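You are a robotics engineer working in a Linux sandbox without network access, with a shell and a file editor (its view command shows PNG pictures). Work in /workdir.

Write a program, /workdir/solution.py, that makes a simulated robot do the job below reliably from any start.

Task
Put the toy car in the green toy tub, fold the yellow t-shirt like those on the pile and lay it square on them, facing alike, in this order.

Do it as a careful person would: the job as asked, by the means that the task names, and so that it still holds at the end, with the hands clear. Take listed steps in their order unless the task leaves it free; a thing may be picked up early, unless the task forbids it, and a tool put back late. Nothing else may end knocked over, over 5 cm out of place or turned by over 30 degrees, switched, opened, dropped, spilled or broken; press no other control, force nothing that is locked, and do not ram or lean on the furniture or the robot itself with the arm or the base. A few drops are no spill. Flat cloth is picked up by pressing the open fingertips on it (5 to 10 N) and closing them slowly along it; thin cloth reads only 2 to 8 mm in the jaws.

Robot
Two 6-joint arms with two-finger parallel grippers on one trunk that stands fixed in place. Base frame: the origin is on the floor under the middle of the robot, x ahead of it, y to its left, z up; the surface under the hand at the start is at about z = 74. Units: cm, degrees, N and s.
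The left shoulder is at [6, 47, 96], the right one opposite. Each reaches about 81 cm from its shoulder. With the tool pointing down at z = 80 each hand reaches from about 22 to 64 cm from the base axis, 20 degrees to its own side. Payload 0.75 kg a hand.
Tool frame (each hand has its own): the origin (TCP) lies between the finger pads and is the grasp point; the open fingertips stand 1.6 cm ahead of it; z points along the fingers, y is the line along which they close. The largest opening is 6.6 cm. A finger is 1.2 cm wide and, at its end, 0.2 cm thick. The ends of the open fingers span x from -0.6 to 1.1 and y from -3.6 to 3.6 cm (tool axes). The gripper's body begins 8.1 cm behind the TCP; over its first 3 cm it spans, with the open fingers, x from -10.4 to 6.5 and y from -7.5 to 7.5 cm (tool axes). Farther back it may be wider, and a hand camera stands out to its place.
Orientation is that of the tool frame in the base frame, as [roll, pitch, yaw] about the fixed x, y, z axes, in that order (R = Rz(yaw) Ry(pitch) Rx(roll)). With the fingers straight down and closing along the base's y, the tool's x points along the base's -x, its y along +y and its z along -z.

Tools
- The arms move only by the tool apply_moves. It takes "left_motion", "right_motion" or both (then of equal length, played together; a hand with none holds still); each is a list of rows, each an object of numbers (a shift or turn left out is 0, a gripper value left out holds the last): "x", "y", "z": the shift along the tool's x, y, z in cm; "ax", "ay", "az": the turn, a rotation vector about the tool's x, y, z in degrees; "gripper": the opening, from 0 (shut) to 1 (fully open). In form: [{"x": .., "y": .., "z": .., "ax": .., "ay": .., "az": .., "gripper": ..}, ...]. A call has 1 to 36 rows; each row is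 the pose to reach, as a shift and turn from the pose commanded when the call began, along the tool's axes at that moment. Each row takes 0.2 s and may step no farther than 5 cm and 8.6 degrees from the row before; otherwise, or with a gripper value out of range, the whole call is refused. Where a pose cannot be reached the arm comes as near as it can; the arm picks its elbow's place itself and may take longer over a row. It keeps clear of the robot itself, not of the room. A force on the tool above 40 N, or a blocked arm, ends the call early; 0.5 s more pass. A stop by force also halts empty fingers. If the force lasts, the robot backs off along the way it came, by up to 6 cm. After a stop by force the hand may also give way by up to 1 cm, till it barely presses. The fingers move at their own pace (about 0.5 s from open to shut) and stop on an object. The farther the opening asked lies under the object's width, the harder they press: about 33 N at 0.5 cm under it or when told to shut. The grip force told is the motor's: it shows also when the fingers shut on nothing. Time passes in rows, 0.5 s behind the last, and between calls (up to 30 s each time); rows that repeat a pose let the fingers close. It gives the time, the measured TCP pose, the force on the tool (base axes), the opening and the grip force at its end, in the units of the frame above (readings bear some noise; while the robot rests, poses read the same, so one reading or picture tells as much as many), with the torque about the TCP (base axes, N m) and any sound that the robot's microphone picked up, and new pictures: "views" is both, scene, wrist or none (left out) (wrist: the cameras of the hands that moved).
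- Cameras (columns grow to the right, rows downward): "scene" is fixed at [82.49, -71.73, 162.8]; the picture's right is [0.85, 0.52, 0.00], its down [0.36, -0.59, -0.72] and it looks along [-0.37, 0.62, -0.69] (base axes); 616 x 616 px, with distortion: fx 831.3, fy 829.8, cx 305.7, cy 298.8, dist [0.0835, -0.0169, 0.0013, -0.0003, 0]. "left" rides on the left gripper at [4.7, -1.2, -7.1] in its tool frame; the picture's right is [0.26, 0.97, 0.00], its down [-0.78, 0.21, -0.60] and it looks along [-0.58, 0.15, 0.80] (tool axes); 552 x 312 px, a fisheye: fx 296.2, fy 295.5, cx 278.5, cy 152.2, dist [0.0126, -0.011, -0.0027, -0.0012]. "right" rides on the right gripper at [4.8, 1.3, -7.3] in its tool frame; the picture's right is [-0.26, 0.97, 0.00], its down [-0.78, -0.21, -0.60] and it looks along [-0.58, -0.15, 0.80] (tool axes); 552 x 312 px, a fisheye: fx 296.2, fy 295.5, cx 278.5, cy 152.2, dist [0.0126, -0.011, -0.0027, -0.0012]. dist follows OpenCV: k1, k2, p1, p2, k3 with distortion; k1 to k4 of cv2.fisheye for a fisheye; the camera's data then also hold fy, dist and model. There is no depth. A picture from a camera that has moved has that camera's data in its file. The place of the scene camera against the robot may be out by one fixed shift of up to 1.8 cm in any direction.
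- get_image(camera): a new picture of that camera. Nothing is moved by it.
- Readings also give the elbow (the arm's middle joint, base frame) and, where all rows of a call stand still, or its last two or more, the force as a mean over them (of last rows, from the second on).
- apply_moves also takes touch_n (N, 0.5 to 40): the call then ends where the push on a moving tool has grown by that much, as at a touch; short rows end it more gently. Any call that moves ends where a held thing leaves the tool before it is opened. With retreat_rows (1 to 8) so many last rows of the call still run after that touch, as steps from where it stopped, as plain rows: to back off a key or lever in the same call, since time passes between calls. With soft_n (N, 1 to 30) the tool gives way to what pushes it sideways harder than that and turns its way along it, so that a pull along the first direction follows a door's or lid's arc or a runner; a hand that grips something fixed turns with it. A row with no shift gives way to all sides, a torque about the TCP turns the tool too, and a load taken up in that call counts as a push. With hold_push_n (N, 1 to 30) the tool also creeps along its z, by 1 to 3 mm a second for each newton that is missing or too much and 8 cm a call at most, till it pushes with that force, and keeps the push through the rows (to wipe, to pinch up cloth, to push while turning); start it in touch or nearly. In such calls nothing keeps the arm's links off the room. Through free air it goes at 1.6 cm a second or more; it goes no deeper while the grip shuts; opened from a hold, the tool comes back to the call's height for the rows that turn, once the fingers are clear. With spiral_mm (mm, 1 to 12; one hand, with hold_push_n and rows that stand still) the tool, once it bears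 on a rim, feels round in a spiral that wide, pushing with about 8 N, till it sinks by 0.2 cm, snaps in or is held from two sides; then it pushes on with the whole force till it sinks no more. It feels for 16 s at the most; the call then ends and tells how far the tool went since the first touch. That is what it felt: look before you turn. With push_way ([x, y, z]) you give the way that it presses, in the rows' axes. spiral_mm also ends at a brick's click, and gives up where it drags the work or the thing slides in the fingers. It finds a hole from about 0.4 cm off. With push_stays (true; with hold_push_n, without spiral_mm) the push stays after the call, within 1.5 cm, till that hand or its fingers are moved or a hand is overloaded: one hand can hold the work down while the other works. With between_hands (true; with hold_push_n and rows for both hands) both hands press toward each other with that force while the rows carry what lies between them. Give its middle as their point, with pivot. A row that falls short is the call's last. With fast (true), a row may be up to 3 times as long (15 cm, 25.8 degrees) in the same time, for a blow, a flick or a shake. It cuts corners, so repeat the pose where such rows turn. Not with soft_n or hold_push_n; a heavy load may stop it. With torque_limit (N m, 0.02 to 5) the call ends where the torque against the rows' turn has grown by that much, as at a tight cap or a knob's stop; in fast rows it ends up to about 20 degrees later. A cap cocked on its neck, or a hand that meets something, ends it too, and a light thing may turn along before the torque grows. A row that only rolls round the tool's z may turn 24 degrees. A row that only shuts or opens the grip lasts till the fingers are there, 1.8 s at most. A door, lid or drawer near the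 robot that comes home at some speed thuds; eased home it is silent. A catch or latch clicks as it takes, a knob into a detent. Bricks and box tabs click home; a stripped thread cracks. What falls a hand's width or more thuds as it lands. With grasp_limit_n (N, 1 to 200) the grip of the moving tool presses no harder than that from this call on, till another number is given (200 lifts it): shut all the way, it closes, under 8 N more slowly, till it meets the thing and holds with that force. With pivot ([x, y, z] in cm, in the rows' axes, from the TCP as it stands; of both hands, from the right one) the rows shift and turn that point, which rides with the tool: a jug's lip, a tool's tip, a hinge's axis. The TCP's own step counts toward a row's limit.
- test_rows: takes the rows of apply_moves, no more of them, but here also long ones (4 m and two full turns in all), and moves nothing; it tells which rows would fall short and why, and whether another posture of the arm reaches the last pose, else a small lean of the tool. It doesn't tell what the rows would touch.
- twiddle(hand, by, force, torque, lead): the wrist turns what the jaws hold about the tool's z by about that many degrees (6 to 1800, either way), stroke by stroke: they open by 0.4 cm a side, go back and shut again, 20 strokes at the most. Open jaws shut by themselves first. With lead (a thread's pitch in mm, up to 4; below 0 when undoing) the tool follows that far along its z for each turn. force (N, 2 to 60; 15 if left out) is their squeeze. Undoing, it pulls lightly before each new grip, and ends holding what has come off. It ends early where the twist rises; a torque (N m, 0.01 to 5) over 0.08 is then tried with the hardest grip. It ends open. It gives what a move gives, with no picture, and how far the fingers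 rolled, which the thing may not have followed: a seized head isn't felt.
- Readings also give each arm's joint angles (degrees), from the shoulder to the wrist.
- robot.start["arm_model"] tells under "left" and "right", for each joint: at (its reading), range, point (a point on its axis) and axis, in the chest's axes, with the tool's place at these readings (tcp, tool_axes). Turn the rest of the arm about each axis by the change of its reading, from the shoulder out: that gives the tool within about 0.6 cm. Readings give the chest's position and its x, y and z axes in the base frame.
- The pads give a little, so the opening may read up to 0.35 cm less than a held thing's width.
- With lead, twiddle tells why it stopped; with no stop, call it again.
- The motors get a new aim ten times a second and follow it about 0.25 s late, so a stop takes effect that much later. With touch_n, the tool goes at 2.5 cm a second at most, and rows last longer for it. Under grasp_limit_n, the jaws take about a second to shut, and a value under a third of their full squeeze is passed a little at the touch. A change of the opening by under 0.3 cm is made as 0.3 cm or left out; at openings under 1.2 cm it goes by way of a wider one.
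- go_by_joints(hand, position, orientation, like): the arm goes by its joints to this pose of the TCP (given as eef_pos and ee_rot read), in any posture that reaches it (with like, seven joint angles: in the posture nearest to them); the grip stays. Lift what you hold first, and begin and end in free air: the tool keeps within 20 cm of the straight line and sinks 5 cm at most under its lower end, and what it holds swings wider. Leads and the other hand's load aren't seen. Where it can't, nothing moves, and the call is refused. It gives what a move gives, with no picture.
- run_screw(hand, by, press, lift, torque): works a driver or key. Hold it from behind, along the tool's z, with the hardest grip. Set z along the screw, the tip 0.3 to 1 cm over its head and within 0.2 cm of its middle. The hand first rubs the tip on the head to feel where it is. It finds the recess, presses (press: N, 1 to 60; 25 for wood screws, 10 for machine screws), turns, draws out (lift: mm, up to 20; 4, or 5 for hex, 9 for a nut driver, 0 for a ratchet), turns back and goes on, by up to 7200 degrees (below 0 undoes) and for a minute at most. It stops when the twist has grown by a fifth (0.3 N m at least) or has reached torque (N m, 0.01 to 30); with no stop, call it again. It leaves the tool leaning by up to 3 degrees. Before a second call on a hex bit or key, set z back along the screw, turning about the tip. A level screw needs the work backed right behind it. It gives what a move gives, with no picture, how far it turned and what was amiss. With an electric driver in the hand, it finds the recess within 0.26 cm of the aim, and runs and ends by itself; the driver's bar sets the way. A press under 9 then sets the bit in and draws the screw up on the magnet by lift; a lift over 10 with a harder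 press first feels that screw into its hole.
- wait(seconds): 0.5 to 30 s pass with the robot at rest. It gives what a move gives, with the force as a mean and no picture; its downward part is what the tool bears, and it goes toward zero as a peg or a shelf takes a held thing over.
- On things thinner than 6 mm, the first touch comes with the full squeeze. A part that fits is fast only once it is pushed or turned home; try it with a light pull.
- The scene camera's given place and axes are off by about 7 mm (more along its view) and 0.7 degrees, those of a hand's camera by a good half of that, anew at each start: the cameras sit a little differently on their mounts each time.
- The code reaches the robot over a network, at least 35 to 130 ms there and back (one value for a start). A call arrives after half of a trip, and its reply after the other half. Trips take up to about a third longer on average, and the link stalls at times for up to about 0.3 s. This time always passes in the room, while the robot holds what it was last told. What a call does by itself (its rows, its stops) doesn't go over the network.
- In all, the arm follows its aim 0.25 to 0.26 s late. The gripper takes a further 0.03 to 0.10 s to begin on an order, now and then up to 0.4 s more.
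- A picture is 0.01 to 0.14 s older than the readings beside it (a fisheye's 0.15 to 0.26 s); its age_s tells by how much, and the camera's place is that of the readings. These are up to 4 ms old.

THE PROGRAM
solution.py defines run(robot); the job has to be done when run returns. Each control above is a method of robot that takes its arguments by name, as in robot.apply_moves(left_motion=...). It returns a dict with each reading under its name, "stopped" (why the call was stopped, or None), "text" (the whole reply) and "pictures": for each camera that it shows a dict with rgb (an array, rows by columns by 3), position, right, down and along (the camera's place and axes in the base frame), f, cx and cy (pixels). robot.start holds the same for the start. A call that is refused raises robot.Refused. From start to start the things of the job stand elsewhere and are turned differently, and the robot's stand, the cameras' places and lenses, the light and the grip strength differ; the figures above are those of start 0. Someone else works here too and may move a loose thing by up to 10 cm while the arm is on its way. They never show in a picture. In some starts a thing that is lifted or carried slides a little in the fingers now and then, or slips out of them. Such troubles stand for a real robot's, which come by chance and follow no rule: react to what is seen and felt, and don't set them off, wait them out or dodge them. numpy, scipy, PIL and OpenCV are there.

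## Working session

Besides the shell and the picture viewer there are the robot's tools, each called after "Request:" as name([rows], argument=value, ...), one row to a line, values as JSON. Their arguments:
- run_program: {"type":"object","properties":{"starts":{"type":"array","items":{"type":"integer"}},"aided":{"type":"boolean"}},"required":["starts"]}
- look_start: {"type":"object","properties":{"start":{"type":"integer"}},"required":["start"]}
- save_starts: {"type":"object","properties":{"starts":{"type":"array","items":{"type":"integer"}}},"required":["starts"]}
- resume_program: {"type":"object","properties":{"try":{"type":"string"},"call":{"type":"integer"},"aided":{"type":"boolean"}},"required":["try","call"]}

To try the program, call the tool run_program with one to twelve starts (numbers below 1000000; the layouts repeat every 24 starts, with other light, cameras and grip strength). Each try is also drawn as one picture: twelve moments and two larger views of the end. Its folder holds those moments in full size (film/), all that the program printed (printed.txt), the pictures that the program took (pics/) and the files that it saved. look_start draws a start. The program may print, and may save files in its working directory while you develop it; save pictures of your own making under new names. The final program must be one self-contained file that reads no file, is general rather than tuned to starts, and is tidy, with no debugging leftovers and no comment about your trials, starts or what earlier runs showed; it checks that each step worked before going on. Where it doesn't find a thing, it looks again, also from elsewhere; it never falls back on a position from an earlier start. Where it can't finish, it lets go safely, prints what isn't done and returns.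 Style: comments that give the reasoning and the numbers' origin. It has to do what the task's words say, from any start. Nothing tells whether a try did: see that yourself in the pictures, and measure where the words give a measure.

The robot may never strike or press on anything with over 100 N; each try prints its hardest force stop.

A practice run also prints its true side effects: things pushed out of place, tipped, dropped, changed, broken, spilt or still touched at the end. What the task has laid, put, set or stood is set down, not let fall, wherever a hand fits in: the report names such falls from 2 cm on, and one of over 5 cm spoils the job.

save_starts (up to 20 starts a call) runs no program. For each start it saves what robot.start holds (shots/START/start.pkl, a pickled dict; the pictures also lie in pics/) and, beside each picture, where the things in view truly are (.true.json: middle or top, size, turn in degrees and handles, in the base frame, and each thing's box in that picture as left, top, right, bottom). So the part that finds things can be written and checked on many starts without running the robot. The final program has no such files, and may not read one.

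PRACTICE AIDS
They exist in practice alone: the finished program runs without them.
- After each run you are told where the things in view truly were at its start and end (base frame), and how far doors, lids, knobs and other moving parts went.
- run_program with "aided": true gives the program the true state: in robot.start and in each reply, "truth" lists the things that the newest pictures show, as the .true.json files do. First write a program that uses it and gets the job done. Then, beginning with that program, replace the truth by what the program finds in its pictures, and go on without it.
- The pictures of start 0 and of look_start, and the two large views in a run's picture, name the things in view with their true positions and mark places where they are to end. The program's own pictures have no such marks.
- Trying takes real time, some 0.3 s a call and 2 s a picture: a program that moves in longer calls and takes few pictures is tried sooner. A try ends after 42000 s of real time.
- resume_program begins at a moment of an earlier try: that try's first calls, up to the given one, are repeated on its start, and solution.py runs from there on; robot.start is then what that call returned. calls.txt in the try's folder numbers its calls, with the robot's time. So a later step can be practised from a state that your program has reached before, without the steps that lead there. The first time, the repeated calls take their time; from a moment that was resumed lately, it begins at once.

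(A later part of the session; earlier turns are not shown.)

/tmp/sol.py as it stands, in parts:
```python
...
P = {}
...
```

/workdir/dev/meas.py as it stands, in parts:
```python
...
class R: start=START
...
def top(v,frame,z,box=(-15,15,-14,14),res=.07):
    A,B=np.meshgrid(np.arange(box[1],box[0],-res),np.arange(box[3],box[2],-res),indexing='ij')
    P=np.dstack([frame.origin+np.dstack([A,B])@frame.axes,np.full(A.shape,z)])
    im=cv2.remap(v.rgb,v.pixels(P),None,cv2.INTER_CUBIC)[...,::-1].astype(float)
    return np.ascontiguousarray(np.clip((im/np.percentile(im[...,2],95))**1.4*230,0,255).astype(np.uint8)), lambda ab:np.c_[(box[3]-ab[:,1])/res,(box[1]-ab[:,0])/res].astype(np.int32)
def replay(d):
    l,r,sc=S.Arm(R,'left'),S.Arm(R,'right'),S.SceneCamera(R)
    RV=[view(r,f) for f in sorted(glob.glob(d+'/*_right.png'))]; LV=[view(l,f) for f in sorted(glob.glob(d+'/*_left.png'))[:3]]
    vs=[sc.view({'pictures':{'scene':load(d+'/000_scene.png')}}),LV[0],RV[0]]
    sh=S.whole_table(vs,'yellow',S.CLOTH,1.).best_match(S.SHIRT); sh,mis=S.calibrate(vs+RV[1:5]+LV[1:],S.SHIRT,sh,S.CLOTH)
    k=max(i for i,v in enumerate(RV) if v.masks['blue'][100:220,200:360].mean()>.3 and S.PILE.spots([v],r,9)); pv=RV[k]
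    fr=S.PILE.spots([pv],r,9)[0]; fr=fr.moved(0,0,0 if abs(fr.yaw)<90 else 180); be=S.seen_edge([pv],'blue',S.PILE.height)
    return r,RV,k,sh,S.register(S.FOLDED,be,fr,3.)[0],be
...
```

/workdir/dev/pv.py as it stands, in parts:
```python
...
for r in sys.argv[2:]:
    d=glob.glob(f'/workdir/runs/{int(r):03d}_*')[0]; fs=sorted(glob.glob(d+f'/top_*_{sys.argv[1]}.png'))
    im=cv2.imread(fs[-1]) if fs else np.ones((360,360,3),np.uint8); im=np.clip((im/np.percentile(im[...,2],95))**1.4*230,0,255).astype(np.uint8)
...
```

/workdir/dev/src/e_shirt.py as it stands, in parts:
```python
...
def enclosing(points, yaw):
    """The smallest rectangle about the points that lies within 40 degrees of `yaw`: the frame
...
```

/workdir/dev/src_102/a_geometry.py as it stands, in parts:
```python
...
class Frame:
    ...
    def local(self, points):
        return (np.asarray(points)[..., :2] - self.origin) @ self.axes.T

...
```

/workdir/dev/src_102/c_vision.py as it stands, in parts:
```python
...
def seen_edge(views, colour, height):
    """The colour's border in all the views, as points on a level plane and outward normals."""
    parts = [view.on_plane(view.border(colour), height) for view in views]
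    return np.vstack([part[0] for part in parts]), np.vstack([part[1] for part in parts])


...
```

```bash
cd /workdir; sed -n 1090,1323p solution.py
```

```text
        for side in (-1, 1):
            self.stroke(self.shirt.moved(3.5, side * 6.5), -side * 6.5, 1.6, 3.0)

    def fold_hem(self):
        """Lead the hem up to the collar. The shirt's frame then lies at the packet's middle."""
        # The jaws close along the strip, the outer fingertip 0.9 beyond the hem: so they take
        # both flaps with the body, and leave no loose end. Fewer than six plies in them mean
        # that the flaps gape, and would fall open on the way.
        opening, bite, plies = 5.4, 1.8, 6
        for _ in range(7):
            neck, strip = self.measure_strip(), self.shirt
            if neck < 30:           # the strip is 43.5 long, the packet half of that
                self.shirt = strip.moved(neck / 2, 0)
                return
            # The gripper's body needs room, and a fingertip beyond the table's edge would catch on it.
            crowded = max(STAND[0] + 10.1 - strip.at(bite, 0)[0], self.front - 0.9 - strip.origin[0])
            if crowded > 0:
                self.slide(strip.moved(crowded + 1, 0), (30, 0, TABLE + 1), 0)
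                continue
            start = self.pinch(strip.at(bite, self.ASIDE), strip.yaw + 90, opening, plies, 7, -5)
            if start is not None:
                # The pinch stops 7.6 short of its mirror image: the sweep takes the hem 6 farther,
                # and it has to end under the collar so that it doesn't show.
                self.turn_hem(strip, strip.local(start)[0], neck - bite - 7.6)
            if start is None and plies == 6:
                self.close_flaps()
            else:                   # should the hem be missed or slip out, take more of it
                opening, bite = JAWS, bite + 0.7
            plies = 4
        raise Unfinished("the hem could not be folded up")

    def turn_hem(self, strip, start, goal):
        """Lead the held hem along the strip in a high arch, from which it hangs straight."""
        def pose(a, height, most=70):
            """The fingers point back along the trailing cloth as far as the reach allows. They turn
            about the hem's own line alone: any twist flips one of its corners over."""
            # The hem veers 1.2 to the right, as the grip on the packet will draw it that far to the left.
            tip = strip.at(a, self.ASIDE - 1.2 * min(1, (a - start) / span), TABLE + height)
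            turns = (tool(strip.yaw + 90, 0, roll) for roll in range(most, -62, -2))
            return next(((tip, axes) for axes in turns if self.arm.reaches(tip, axes)), None)

        span = goal - start
        # The arch rises 12 over a ramp up to the packet's top, and never lifts more cloth than it has passed.
        arch = [pose(start + span * t, 0.3 + 3.7 * t + min(12 * min(1, 1.3 * np.sin(np.pi * t)), t * span),
                     int(70 * min(1, 5 * t))) for t in np.linspace(0, 1, 17)[1:]]
        arch = [step for step in arch + [pose(goal, 3)] if step]
        self.lead(arch, step=1.5)
        # The pinched ridge would fall back on itself, so the opening fingers sweep it on forward.
        self.arm.move(pose(goal + 1.2, 3) or arch[-1], opening=3.0, step=0.6, rest=1)
        sweep = [pose(goal + a, height) for a, height in ((3, 3), (4.5, 3), (6, 3), (7, 8))]
        self.arm.move(*[step for step in sweep if step], step=1.2)

    # -- laying on the pile

    def measure_packet(self, height):
        """Find the folded shirt: its frame then lies at its middle. Returns its length and width."""
        view = self.arm.look(self.shirt.at(0, 0, height), self.shirt.yaw, 44, 5)
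        points, normals = seen_edge([view], "yellow", height)
        near = np.linalg.norm(points - self.shirt.origin, axis=1) < 28
        if near.sum() < 100:
            raise Unfinished("the folded shirt was lost from sight")
        self.edge = points[near], normals[near]
        self.shirt, length, width = enclosing(points[near], self.shirt.yaw)
        return length, width

    def lean_of(self, pose, frame):
        """By how many degrees the fingers point along the frame."""
        return np.degrees(np.arcsin(pose[1][:, 2] @ frame.ahead))

    def swung(self, angle):
        """The pile's frame, turned about the middle of the spine."""
        return self.pile.moved(0, self.SPINE, angle).moved(0, -self.SPINE)

    def left_page(self):
        """The frame beside the pile from which a turn about the spine brings the packet onto it.
        It is swung toward the robot if the hand would else have to lean too far at its left edge."""
        for angle in range(0, 17, 2):
            page = self.swung(angle).moved(0, 2 * self.SPINE)
            pose = self.arm.level_stance(self.scoop_point(page.moved(0, 9)), page.yaw, -self.ROLL)
            if self.lean_of(pose, page) < self.LEAN - 1:
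                break
        return page

    def line_up(self):
        """Slide the packet until it lies beside the pile, like the left page of an open book.
        Returns its length and width."""
        for tries_left in (3, 2, 1, 0):
            length, width = self.measure_packet(TABLE + 1)
            if self.scene.picture().shows_moved("blue", self.pile_view):
                self.find_pile()
            wanted = self.left_page().moved(length / 2 + FOLDED[0, 0], 0)       # the near ends agree
            off, turn = wanted.local(self.shirt.origin), wrap(self.shirt.yaw - wanted.yaw)
            # The hand makes up for an error across, but the trailing edge keeps one along.
            if not tries_left or (np.all(np.abs(off) < [0.8, 2.0]) and abs(turn) < 3):
                return length, width
            self.slide(wanted, (-4.5, 0, TABLE + 1.2), 0)

    def put_on_pile(self):
        """Take the packet by the middle of its left edge, where it has eight plies, and turn it over."""
        for depth in (1.8, 2.5, 3.0, 3.5):      # the deeper the grip, the more it creases
            length, width = self.line_up()
            along = self.GRIP - length / 2
            out = np.nanmin([width / 2, *side_profile(self.edge, self.shirt, 1, [along])])
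            start = self.scoop(self.shirt.moved(along, out), depth, 7 if depth < 3 else 4)
            if start is not None and self.page_turn(start):
                return
        raise Unfinished("the folded shirt could not be taken up")

    def page_turn(self, start):
        """Turn the packet, taken up at `start`, over onto the pile. Returns whether it got there."""
        arm, pile = self.arm, self.pile
        swing, offset = wrap(self.shirt.yaw - pile.yaw), self.shirt.local(start)[1]
        (a, b), along = self.swung(swing).local(start), FOLDED[0, 0] + self.GRIP
        # A lean that the reach asked for is kept, or the packet would be twisted in its plane.
        lean = min(self.LEAN, self.lean_of(arm.goal(), self.shirt))

        def pose(frame, across, height, roll=self.ROLL):
            tip = frame.at(along, across, TABLE + height)
            # Fingers that can't roll so far out press the cloth down on the pile, so they stay higher.
            lost = abs(roll - rolled(arm.stance(tip, frame.yaw, roll, lean, 8)))
            return arm.stance(tip + 1.3 * lost / self.ROLL * UP, frame.yaw, roll, lean, 8)

        # Dragged by its edge the packet turns 1.5 degrees to the left; a hand that has to tilt to
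        # reach the far side of the pile turns it to the right by about that tilt, and draws it on.
        last = pose(pile, -offset - 0.7, 8.5)
        tilt = self.lean_of(last, pile) - lean
        target = pile.moved(-0.1 * tilt, 0, 0.9 * tilt - 1.5)
        # Going 2.2 too far and back unrolls the edge, but only fingers that lie flat push it back.
        flat = np.clip((rolled(last) - 25) / 20, 0, 1)
        far = -offset - 0.3 - 0.85 * flat
        # The arch stays lower than the packet is wide: hanging free, its flaps would fall open.
        way = [pose(self.swung(swing * share).moved((a - along) * share, 0), b - gone, height, roll)
               for share, gone, height, roll in ((1, 0, 4.5, -40), (2 / 3, 4, 8.5, 10), (1 / 3, 12, 10.5, self.ROLL))]
        way += [pose(target, *mark) for mark in ((6, 12.5), (-1, 12), (far, 8.8), (far + 2.2 * flat, 7.5))]
        arrived = self.lead(way, step=1.5) or pile.local(arm.pose()[0])[1] < 0
        # The lower finger stays where it is as the jaws open, lest it drag the lower half out.
        tip, axes = arm.goal()
        tip = tip + 1.6 * np.sign(axes[2, 1]) * axes[:, 1]
        arm.move((tip, axes), opening=4.0, step=1.2, rest=2)
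        arm.move(*[arm.raised((tip - out * pile.left, axes), tip[2] + up) for out, up in ((3, 0.5), (4, 6))],
                 step=1.5)
        return arrived

    def square_up(self):
        """The grip leaves the upper half dented and a little to the left of the lower one.
        Stroke it to the right until its shoulders lie over the pile's, and check the result."""
        pile, half_width = self.pile, FOLDED[:, 1].max()
        height, before = 5.6, np.inf            # 1.4 over the pile's top, the fingers just take hold
        for strokes in range(5):
            self.shirt = pile
            length, width = self.measure_packet(TABLE + 5.2)    # it is widest 1 over the pile's top
            # The left edge tells best where the upper half lies. On the right the lower half may peep
            # out, so only the very shoulder counts there, which is rounded off by 0.3.
            near, off = np.nan_to_num(side_profile(self.edge, pile, 1, [-7, 7]) - half_width)
            overhang = np.nanmax([0, *side_profile(self.edge, pile, -1, [9.5]) + 0.3 - half_width])
            # A stroke moves the shoulders by about 0.7. The first smooths out the dent, so it is made
            # if that leaves them within the task's 2.5. Once they stand out alike on both sides,
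            # more strokes would only shear the cloth.
            if strokes == 4 or off < (overhang + 0.7 if strokes else 0.7 - 2.5):
                break
            if before - off < 0.25:             # the last one hardly touched
                height = max(height - 0.5, 4.8)
            # Stroke nearer the end that lies farther off. Strokes over 3 long wrinkle the cloth.
            along = np.clip(3 * (off - near) - 2, -4, 2.5)
            self.stroke(pile.moved(along, -5), -np.clip(1.8 + 0.7 * off, 1.5, 2.8), height)
            before = off
        self.check(length, width)

    def check(self, length, width):
        """Compare the shirt's size with the pile's, and how far the two reach in each direction:
        that shows a shift, a turn and a tucked-in corner alike."""
        ways = np.array([heading(way)[:2] for way in range(0, 360, 15)]).T
        reach = np.percentile(self.pile.local(self.edge[0]) @ ways, 99.5, axis=0)       # without strays
        worst = np.abs(reach - (FOLDED @ ways).max(0)).max()
        report = "is folded to %.1f x %.1f cm and lies within %.1f cm of the pile's edges" % (length, width, worst)
        if max(worst, abs(length - PILE.length), abs(width - PILE.width)) > 2.5:        # the task's measure
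            raise Unfinished("it " + report)
        print("The shirt %s." % report)


# ---------------------------------------------------------------- the job

def calibration_views(left, right, shirt):
    """Views of the shirt from many sides: a joint's offset shows only if they differ in its angle."""
    stops = {right: ((20, 0, 0, 48, 15), (28, 10, 35, 36, 30), (12, -10, 80, 36, 5), (30, -16, -35, 32, 5)),
             left: ((14, 10, -75, 38, 25), (28, 18, -25, 34, 10))}
    views = []
    for arm, other in ((right, None), (left, right)):
        if other:
            other.park()
        views += [arm.look(shirt.at(a, b), shirt.yaw + turn, distance, slant)
                  for a, b, turn, distance, slant in stops[arm]]
    return views


def survey(robot, left, right, scene):
    """Find the flat shirt, and use its known outline to calibrate both arms and the cameras.

    Returns the shirt's frame and the views.
    """
    views = [owner.view(robot.start) for owner in (scene, left, right)]
    for place in search_places(right):
        plan = whole_table(views, "yellow", CLOTH, 1.0)
        if (plan.votes > 0).sum() > 400:        # a quarter of the flat shirt
            shirt = plan.best_match(SHIRT)
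            views += calibration_views(left, right, shirt)
            shirt, misfits = calibrate(views, SHIRT, shirt, CLOTH)
            if np.median(misfits) < 2:          # a true fit leaves about half a pixel
                return shirt, views
            left.fault, right.fault, scene.fault = (0 * owner.fault for owner in (left, right, scene))
        left.park()
        views = [scene.picture(), right.look(np.append(place, CLOTH), 0, 50)]
    raise Unfinished("the flat shirt was not found")


def run(robot):
    left, right, scene = Arm(robot, "left"), Arm(robot, "right"), SceneCamera(robot)
    left_to_do = "putting the car in the tub, folding the shirt and laying it on the pile"
    try:
        shirt, views = survey(robot, left, right, scene)
        right.obstacles[TUB] = CarJob(left, scene).run()
        left_to_do = "folding the shirt and laying it on the pile"
        left.park()
        job = ShirtJob(right, scene, shirt, views)
        job.fold()
        left_to_do = "laying the folded shirt square on the pile"
        job.lay()
    except (Unfinished, robot.Refused) as trouble:
        print("Not done: %s (%s)" % (left_to_do, trouble))
    for arm in (right, left):
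        try:
            arm.park()
        except (Unfinished, robot.Refused) as trouble:
            print("The %s hand could not be moved clear (%s)" % (arm.side, trouble))
```

```bash
cd /workdir; ls runs/103_start450/pics | tail -12; ls runs/102_start465/pics | tail -6; cat dev/meas.py | head -70
```

```text
145_right.json
145_right.png
146_scene.json
146_scene.png
155_right.json
155_right.png
156_scene.json
156_scene.png
177_right.json
177_right.png
185_right.json
185_right.png
214_scene.json
214_scene.png
241_right.json
241_right.png
248_right.json
248_right.png
"""Replays the calibration on a final-build run's pictures and measures the laid shirt in the pile's frame."""
import cv2,glob,json,sys,os,pickle,importlib.util,numpy as np
sp=importlib.util.spec_from_file_location('S','/workdir/dev/final_060.py'); S=importlib.util.module_from_spec(sp); sp.loader.exec_module(S)
from scipy.spatial.transform import Rotation
START=pickle.load(open(sorted(glob.glob('/workdir/shots/*/start.pkl'))[0],'rb'))
class R: start=START
def load(f):
    c=json.load(open(f[:-3]+'json')); c['rgb']=cv2.imread(f)[...,::-1].copy(); return c
def mount(arm):
    tip,ax=arm.reading(); p=START['pictures'][arm.side]
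    return ax.T@(np.array(p['position'])-tip), np.array([p[k] for k in('right','down','along')])@ax
def view(arm,f):
    c=load(f); lens,M=mount(arm); C=np.array([c[k] for k in('right','down','along')]); ax=Rotation.from_matrix(C.T@M).as_matrix()
    v=S.View(c,arm,arm.gain((np.array(c['position'])-ax@lens,ax),np.array(c['position']))); v.rgb=c['rgb']; v.n=int(os.path.basename(f)[:3]); return v
def top(v,frame,z,box=(-15,15,-14,14),res=.07):
    A,B=np.meshgrid(np.arange(box[1],box[0],-res),np.arange(box[3],box[2],-res),indexing='ij')
    P=np.dstack([frame.origin+np.dstack([A,B])@frame.axes,np.full(A.shape,z)])
    im=cv2.remap(v.rgb,v.pixels(P),None,cv2.INTER_CUBIC)[...,::-1].astype(float)
    return np.ascontiguousarray(np.clip((im/np.percentile(im[...,2],95))**1.4*230,0,255).astype(np.uint8)), lambda ab:np.c_[(box[3]-ab[:,1])/res,(box[1]-ab[:,0])/res].astype(np.int32)
def replay(d):
    l,r,sc=S.Arm(R,'left'),S.Arm(R,'right'),S.SceneCamera(R)
    RV=[view(r,f) for f in sorted(glob.glob(d+'/*_right.png'))]; LV=[view(l,f) for f in sorted(glob.glob(d+'/*_left.png'))[:3]]
    vs=[sc.view({'pictures':{'scene':load(d+'/000_scene.png')}}),LV[0],RV[0]]
    sh=S.whole_table(vs,'yellow',S.CLOTH,1.).best_match(S.SHIRT); sh,mis=S.calibrate(vs+RV[1:5]+LV[1:],S.SHIRT,sh,S.CLOTH)
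    k=max(i for i,v in enumerate(RV) if v.masks['blue'][100:220,200:360].mean()>.3 and S.PILE.spots([v],r,9)); pv=RV[k]
    fr=S.PILE.spots([pv],r,9)[0]; fr=fr.moved(0,0,0 if abs(fr.yaw)<90 else 180); be=S.seen_edge([pv],'blue',S.PILE.height)
    return r,RV,k,sh,S.register(S.FOLDED,be,fr,3.)[0],be
if __name__=='__main__':
    run=sys.argv[1]; T=[]
    for d in sorted(glob.glob(f'/workdir/keep/{run}_start*')):
        s=d.split('start')[1]
        r,RV,k,sh,pile,be=replay(d); e=S.seen_edge([RV[-1]],'yellow',79.2); P=pile.local(e[0]); P=P[np.abs(P).max(1)<18]
        fr,L,W=S.enclosing(e[0],pile.yaw); st=np.arange(-8,9,4.)
        print(s,'box %.1f x %.1f turn %.1f'%(L,W,S.wrap(fr.yaw-pile.yaw)),'mid',pile.local(fr.origin).round(1),'a',P[:,0].min().round(1),P[:,0].max().round(1),'left',S.side_profile(e,pile,1,st).round(1),'right',S.side_profile(e,pile,-1,st).round(1),'looks',len(RV)-k-1)
        if sys.argv[2:] and s not in sys.argv[2:]: continue
        im,px=top(RV[-1],pile,79.2); B=pile.local(be[0]); B=B[np.abs(B).max(1)<14]
        for p in px(B[::6]): cv2.circle(im,tuple(map(int,p)),1,(255,255,0),-1)
        for b in range(-14,15): x=px(np.array([[0,b]]))[0,0]; cv2.line(im,(int(x),im.shape[0]-(12 if b%5==0 else 6)),(int(x),im.shape[0]),(255,255,255))
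        cv2.putText(im,s,(3,20),0,.7,(255,255,255),2); T.append(im)
    while len(T)%4: T.append(T[0]*0)
    cv2.imwrite('/workdir/dev/s.jpg',np.vstack([np.hstack(T[i:i+4]) for i in range(0,len(T),4)]),[1,92])
```

```bash
cd /workdir; cat > dev/big.py <<'E'
import sys,glob,cv2,numpy as np
sys.path.insert(0,'/workdir/dev')
import meas
T=[]
for k in sys.argv[1:]:
    d=glob.glob(f'/workdir/keep/*_start{k}')[-1]
    r,RV,kk,sh,pile,be=meas.replay(d)
    im,px=meas.top(RV[-1],pile,79.2,res=.055); cv2.putText(im,k,(3,20),0,.7,(255,255,255),2)
    f=sorted(glob.glob('/workdir/runs/'+d.split('/')[-1]+'/film/*.png'))[-1]
    sc=cv2.imread(f)
    hsv=cv2.cvtColor(sc,cv2.COLOR_BGR2HSV); m=(hsv[...,0]>18)&(hsv[...,0]<30)&(hsv[...,1]>160)
    n,l,st,c=cv2.connectedComponentsWithStats(m.astype(np.uint8)); i=1+st[1:,4].argmax(); x,y=c[i].astype(int)
    sc=cv2.copyMakeBorder(sc,100,100,100,100,0)[y+10:y+190,x:x+200]
    sc=cv2.resize(sc,(im.shape[1],int(im.shape[1]*.9)),interpolation=cv2.INTER_CUBIC)
    T.append(np.vstack([im,sc]))
cv2.imwrite('/workdir/dev/s.jpg',np.hstack(T),[1,93])
E
OMP_NUM_THREADS=1 python3 dev/big.py 450 465 448
```

```text
(no output)
```

View /workdir/dev/s.jpg

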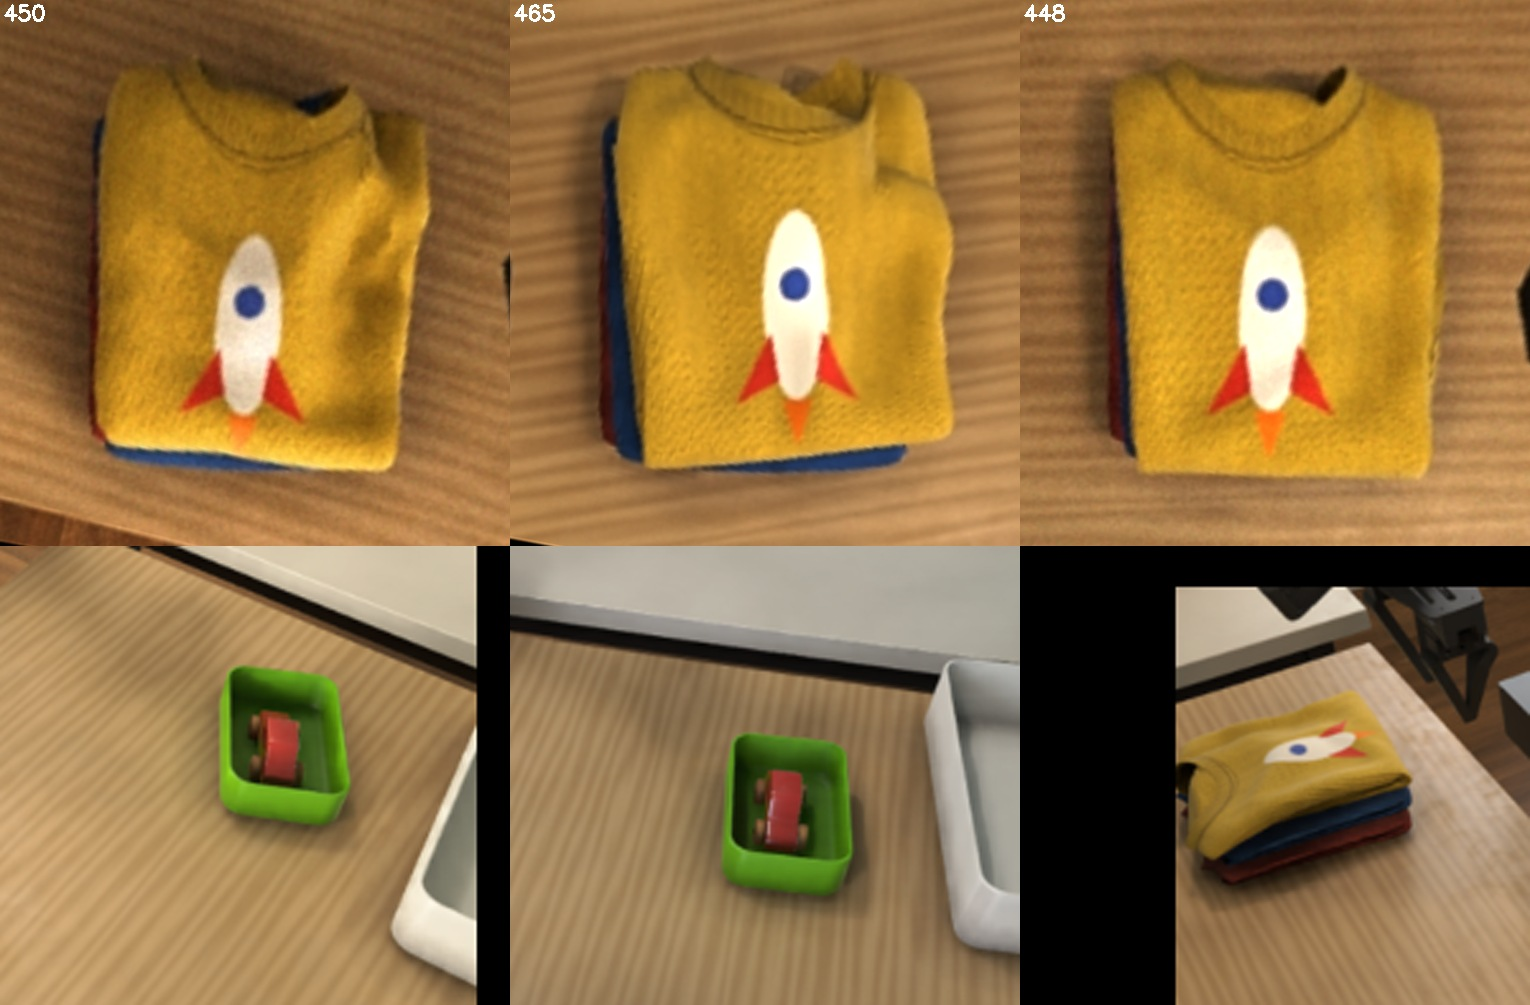

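```bash
cd /workdir; cat dev/ba.py; cat > dev/ba2.py <<'E'
import sys,glob,cv2,numpy as np
sys.path.insert(0,'/workdir/dev')
import meas
from multiprocessing import Pool
S=meas.S
def one(k):
    d=sorted(glob.glob(f'/workdir/keep/*_start{k}'))[-1]
    r,RV,kk,sh,pile,be=meas.replay(d); T=[]
    on=[]
    for v in RV[kk+1:]:
        e=S.seen_edge([v],'yellow',79.2); P=pile.local(e[0])
        on.append(abs(np.median(P[:,1]))<9)
    j=on.index(True); vs=RV[kk+1:]
    v=vs[j-1]; e=S.seen_edge([v],'yellow',75); fr,L,W=S.enclosing(e[0],pile.yaw)
    im,px=meas.top(v,fr,75.,res=.09); cv2.putText(im,k+' packet',(3,20),0,.6,(255,255,255),2); T.append(im)
    for v in vs[j:]:
        im,px=meas.top(v,pile,79.2,res=.09)
        for p in px(S.FOLDED): cv2.circle(im,tuple(map(int,p)),2,(255,255,0),-1)
        T.append(im)
    while len(T)<6: T.append(T[0]*0)
    return np.hstack(T[:6])
with Pool(4) as p: R=p.map(one,sys.argv[1:])
cv2.imwrite('/workdir/dev/s.jpg',np.vstack(R),[1,90])
E
nproc; OMP_NUM_THREADS=1 python3 dev/ba2.py 450 465 444 446 466
```

```text
import sys; sys.path.insert(0,'/workdir/dev'); from meas import *
run=sys.argv[1]; C=[]
for d in sorted(glob.glob(f'/workdir/keep/{run}_start*')):
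    s=d.split('start')[1]
    if sys.argv[2:] and s not in sys.argv[2:]: continue
    r,RV,k,sh,pile,be=replay(d); pk=[];en=[]
    for v in RV[k+1:]:
        e=S.seen_edge([v],'yellow',75); fr,L,W=S.enclosing(e[0],pile.yaw)
        (en if pile.local(fr.origin)[1]<8 else pk).append((v,fr))
    col=[top(pk[-1][0],pk[-1][1],75,(-13,13,-12,12),.09)[0]]+[top(v,pile,79.2,(-13,13,-12,12),.09)[0] for v,_ in en]
    col=col[:3]+col[3:][-1:]
    while len(col)<4: col.append(col[0]*0)
    c=np.vstack(col[:4]); cv2.putText(c,s,(3,20),0,.7,(255,255,255),2); C.append(c)
cv2.imwrite('/workdir/dev/s.jpg',np.hstack(C[:6]),[1,92])
if C[6:]: cv2.imwrite('/workdir/dev/s2.jpg',np.hstack(C[6:]),[1,92])
2
```

View /workdir/dev/s.jpg

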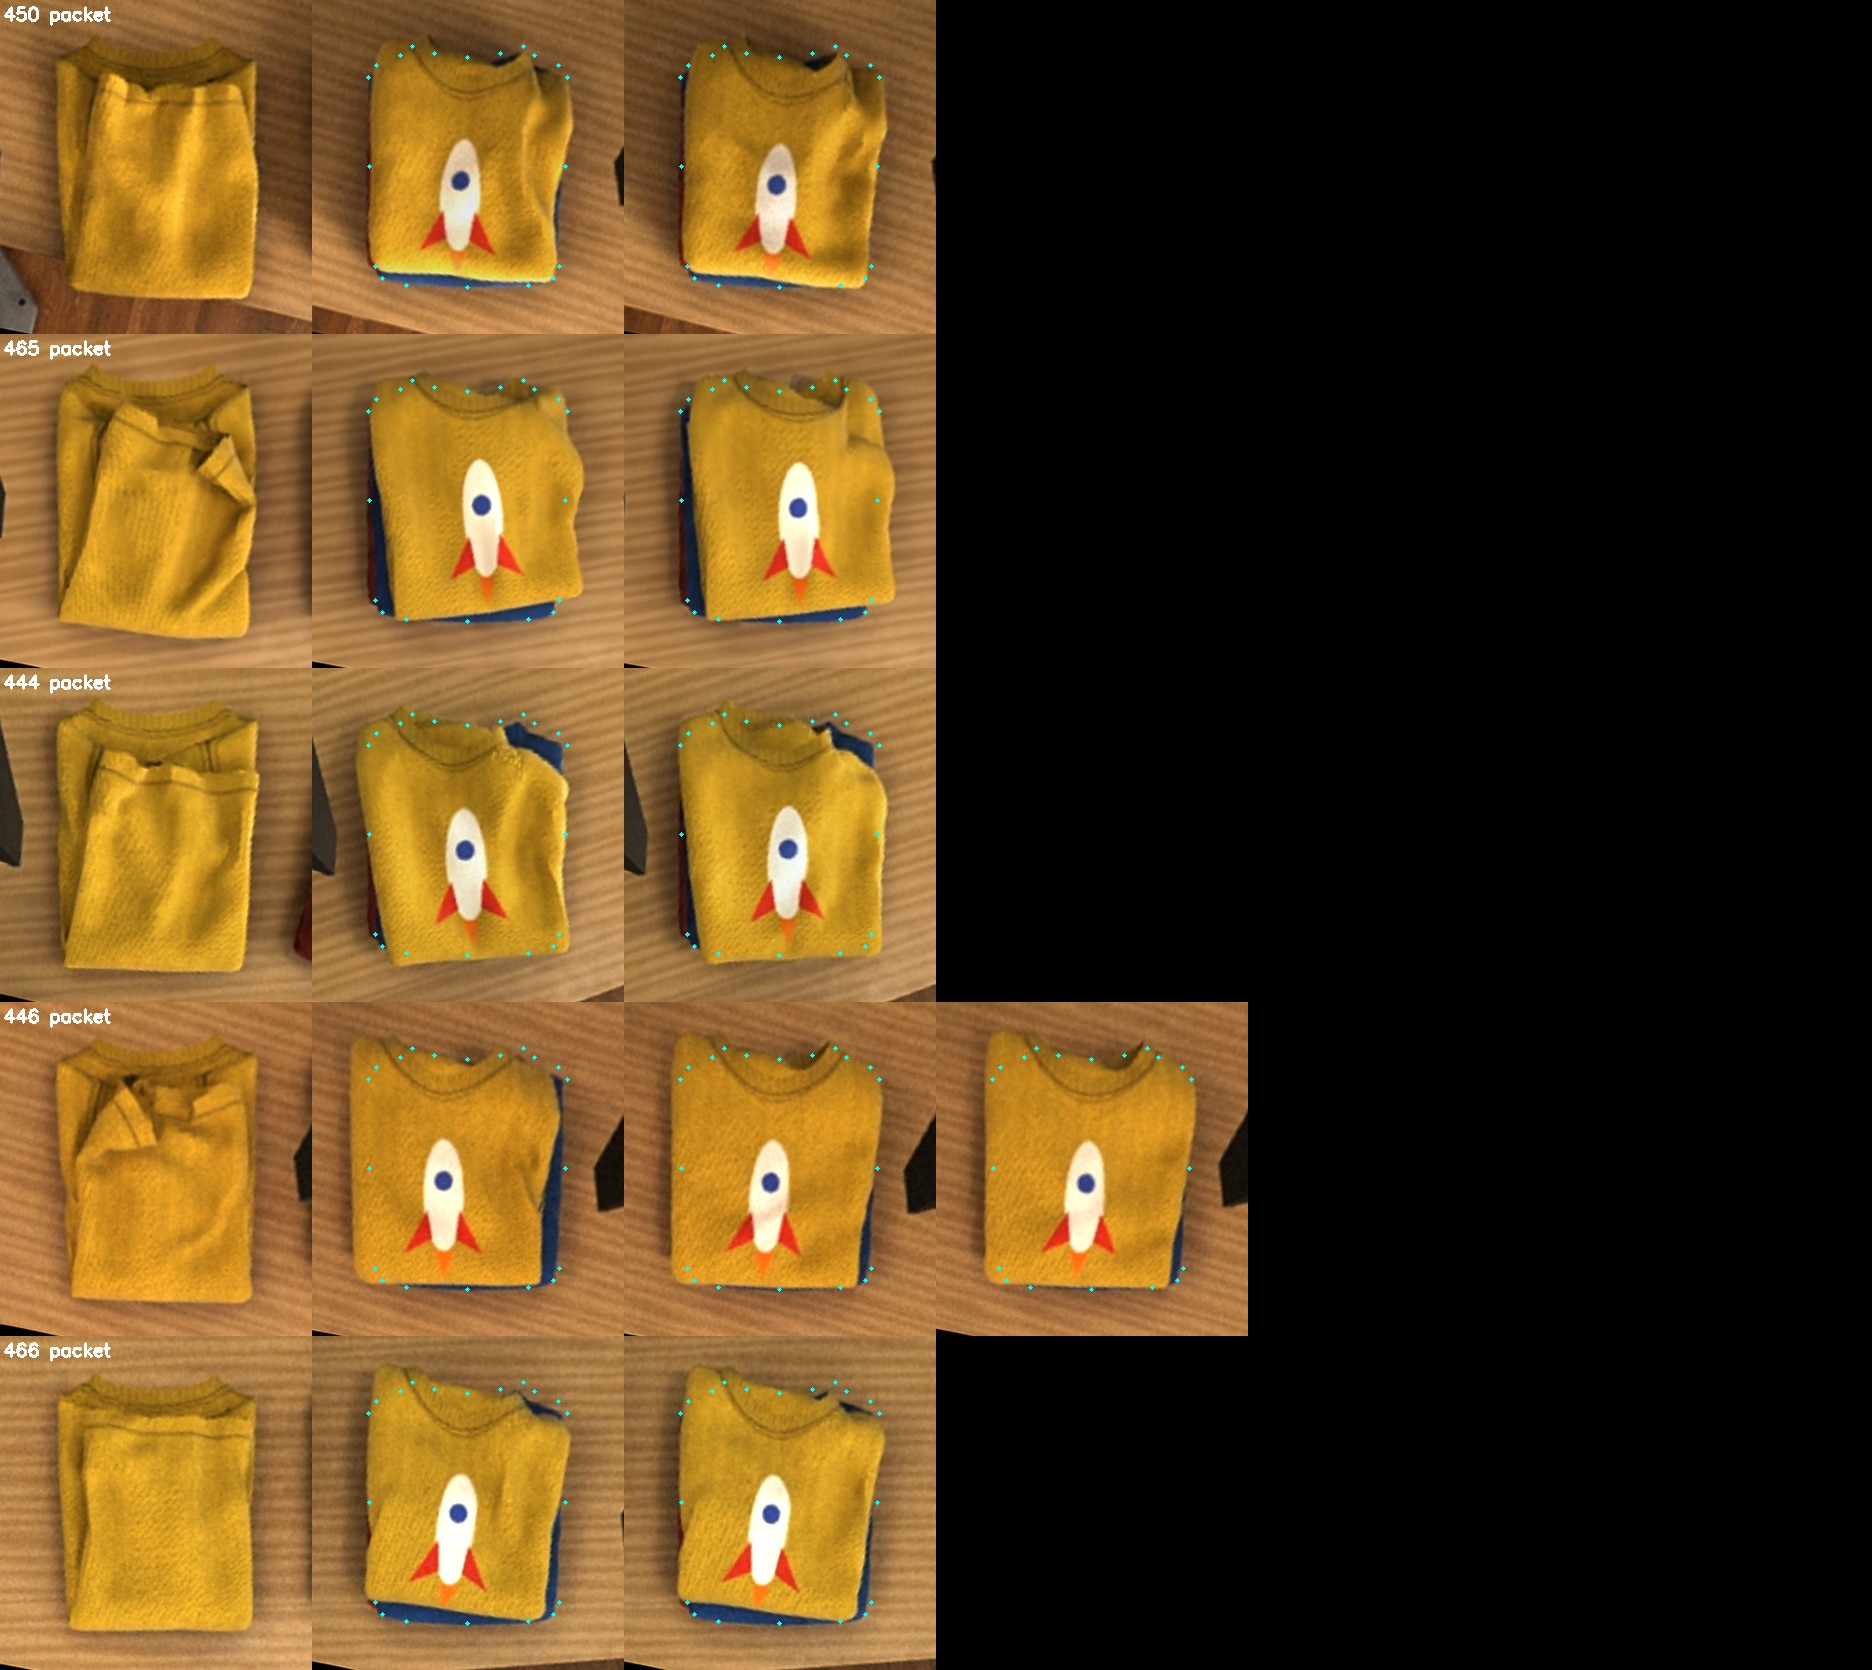

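```bash
cd /workdir; cat > dev/pe.py <<'E'
import sys,glob,cv2,numpy as np
sys.path.insert(0,'/workdir/dev')
import meas
from multiprocessing import Pool
S=meas.S
def one(d):
    k=d.split('start')[1]
    r,RV,kk,sh,pile,be=meas.replay(d); T=[]; on=[]; vs=RV[kk+1:]
    for v in vs:
        e=S.seen_edge([v],'yellow',79.2); P=pile.local(e[0]); on.append(abs(np.median(P[:,1]))<9)
    j=on.index(True)
    v=vs[j-1]; e=S.seen_edge([v],'yellow',75); fr,L,W=S.enclosing(e[0],pile.yaw)
    box=(-13,13,-12,12)
    im,px=meas.top(v,fr,75.,box,.08); cv2.putText(im,k,(3,16),0,.6,(255,255,255),2)
    for a in (0,7):
        for i in range(0,6):
            p=px(np.array([[a,W/2-i]]))[0]; cv2.circle(im,tuple(map(int,p)),1,(255,0,0),-1)
    T.append(im)
    im,px=meas.top(vs[-1],pile,79.2,box,.08); T.append(im)
    return np.vstack(T)
D=sorted(glob.glob(f'/workdir/keep/{sys.argv[1]}_start*'))
with Pool(2) as p: R=p.map(one,D)
while len(R)%6: R.append(R[0]*0)
cv2.imwrite(sys.argv[2],np.vstack([np.hstack(R[i:i+6]) for i in range(0,len(R),6)]),[1,90])
E
export OMP_NUM_THREADS=1; python3 dev/pe.py 102 dev/s.jpg; python3 dev/pe.py 103 dev/s2.jpg
```

```text
(no output)
```

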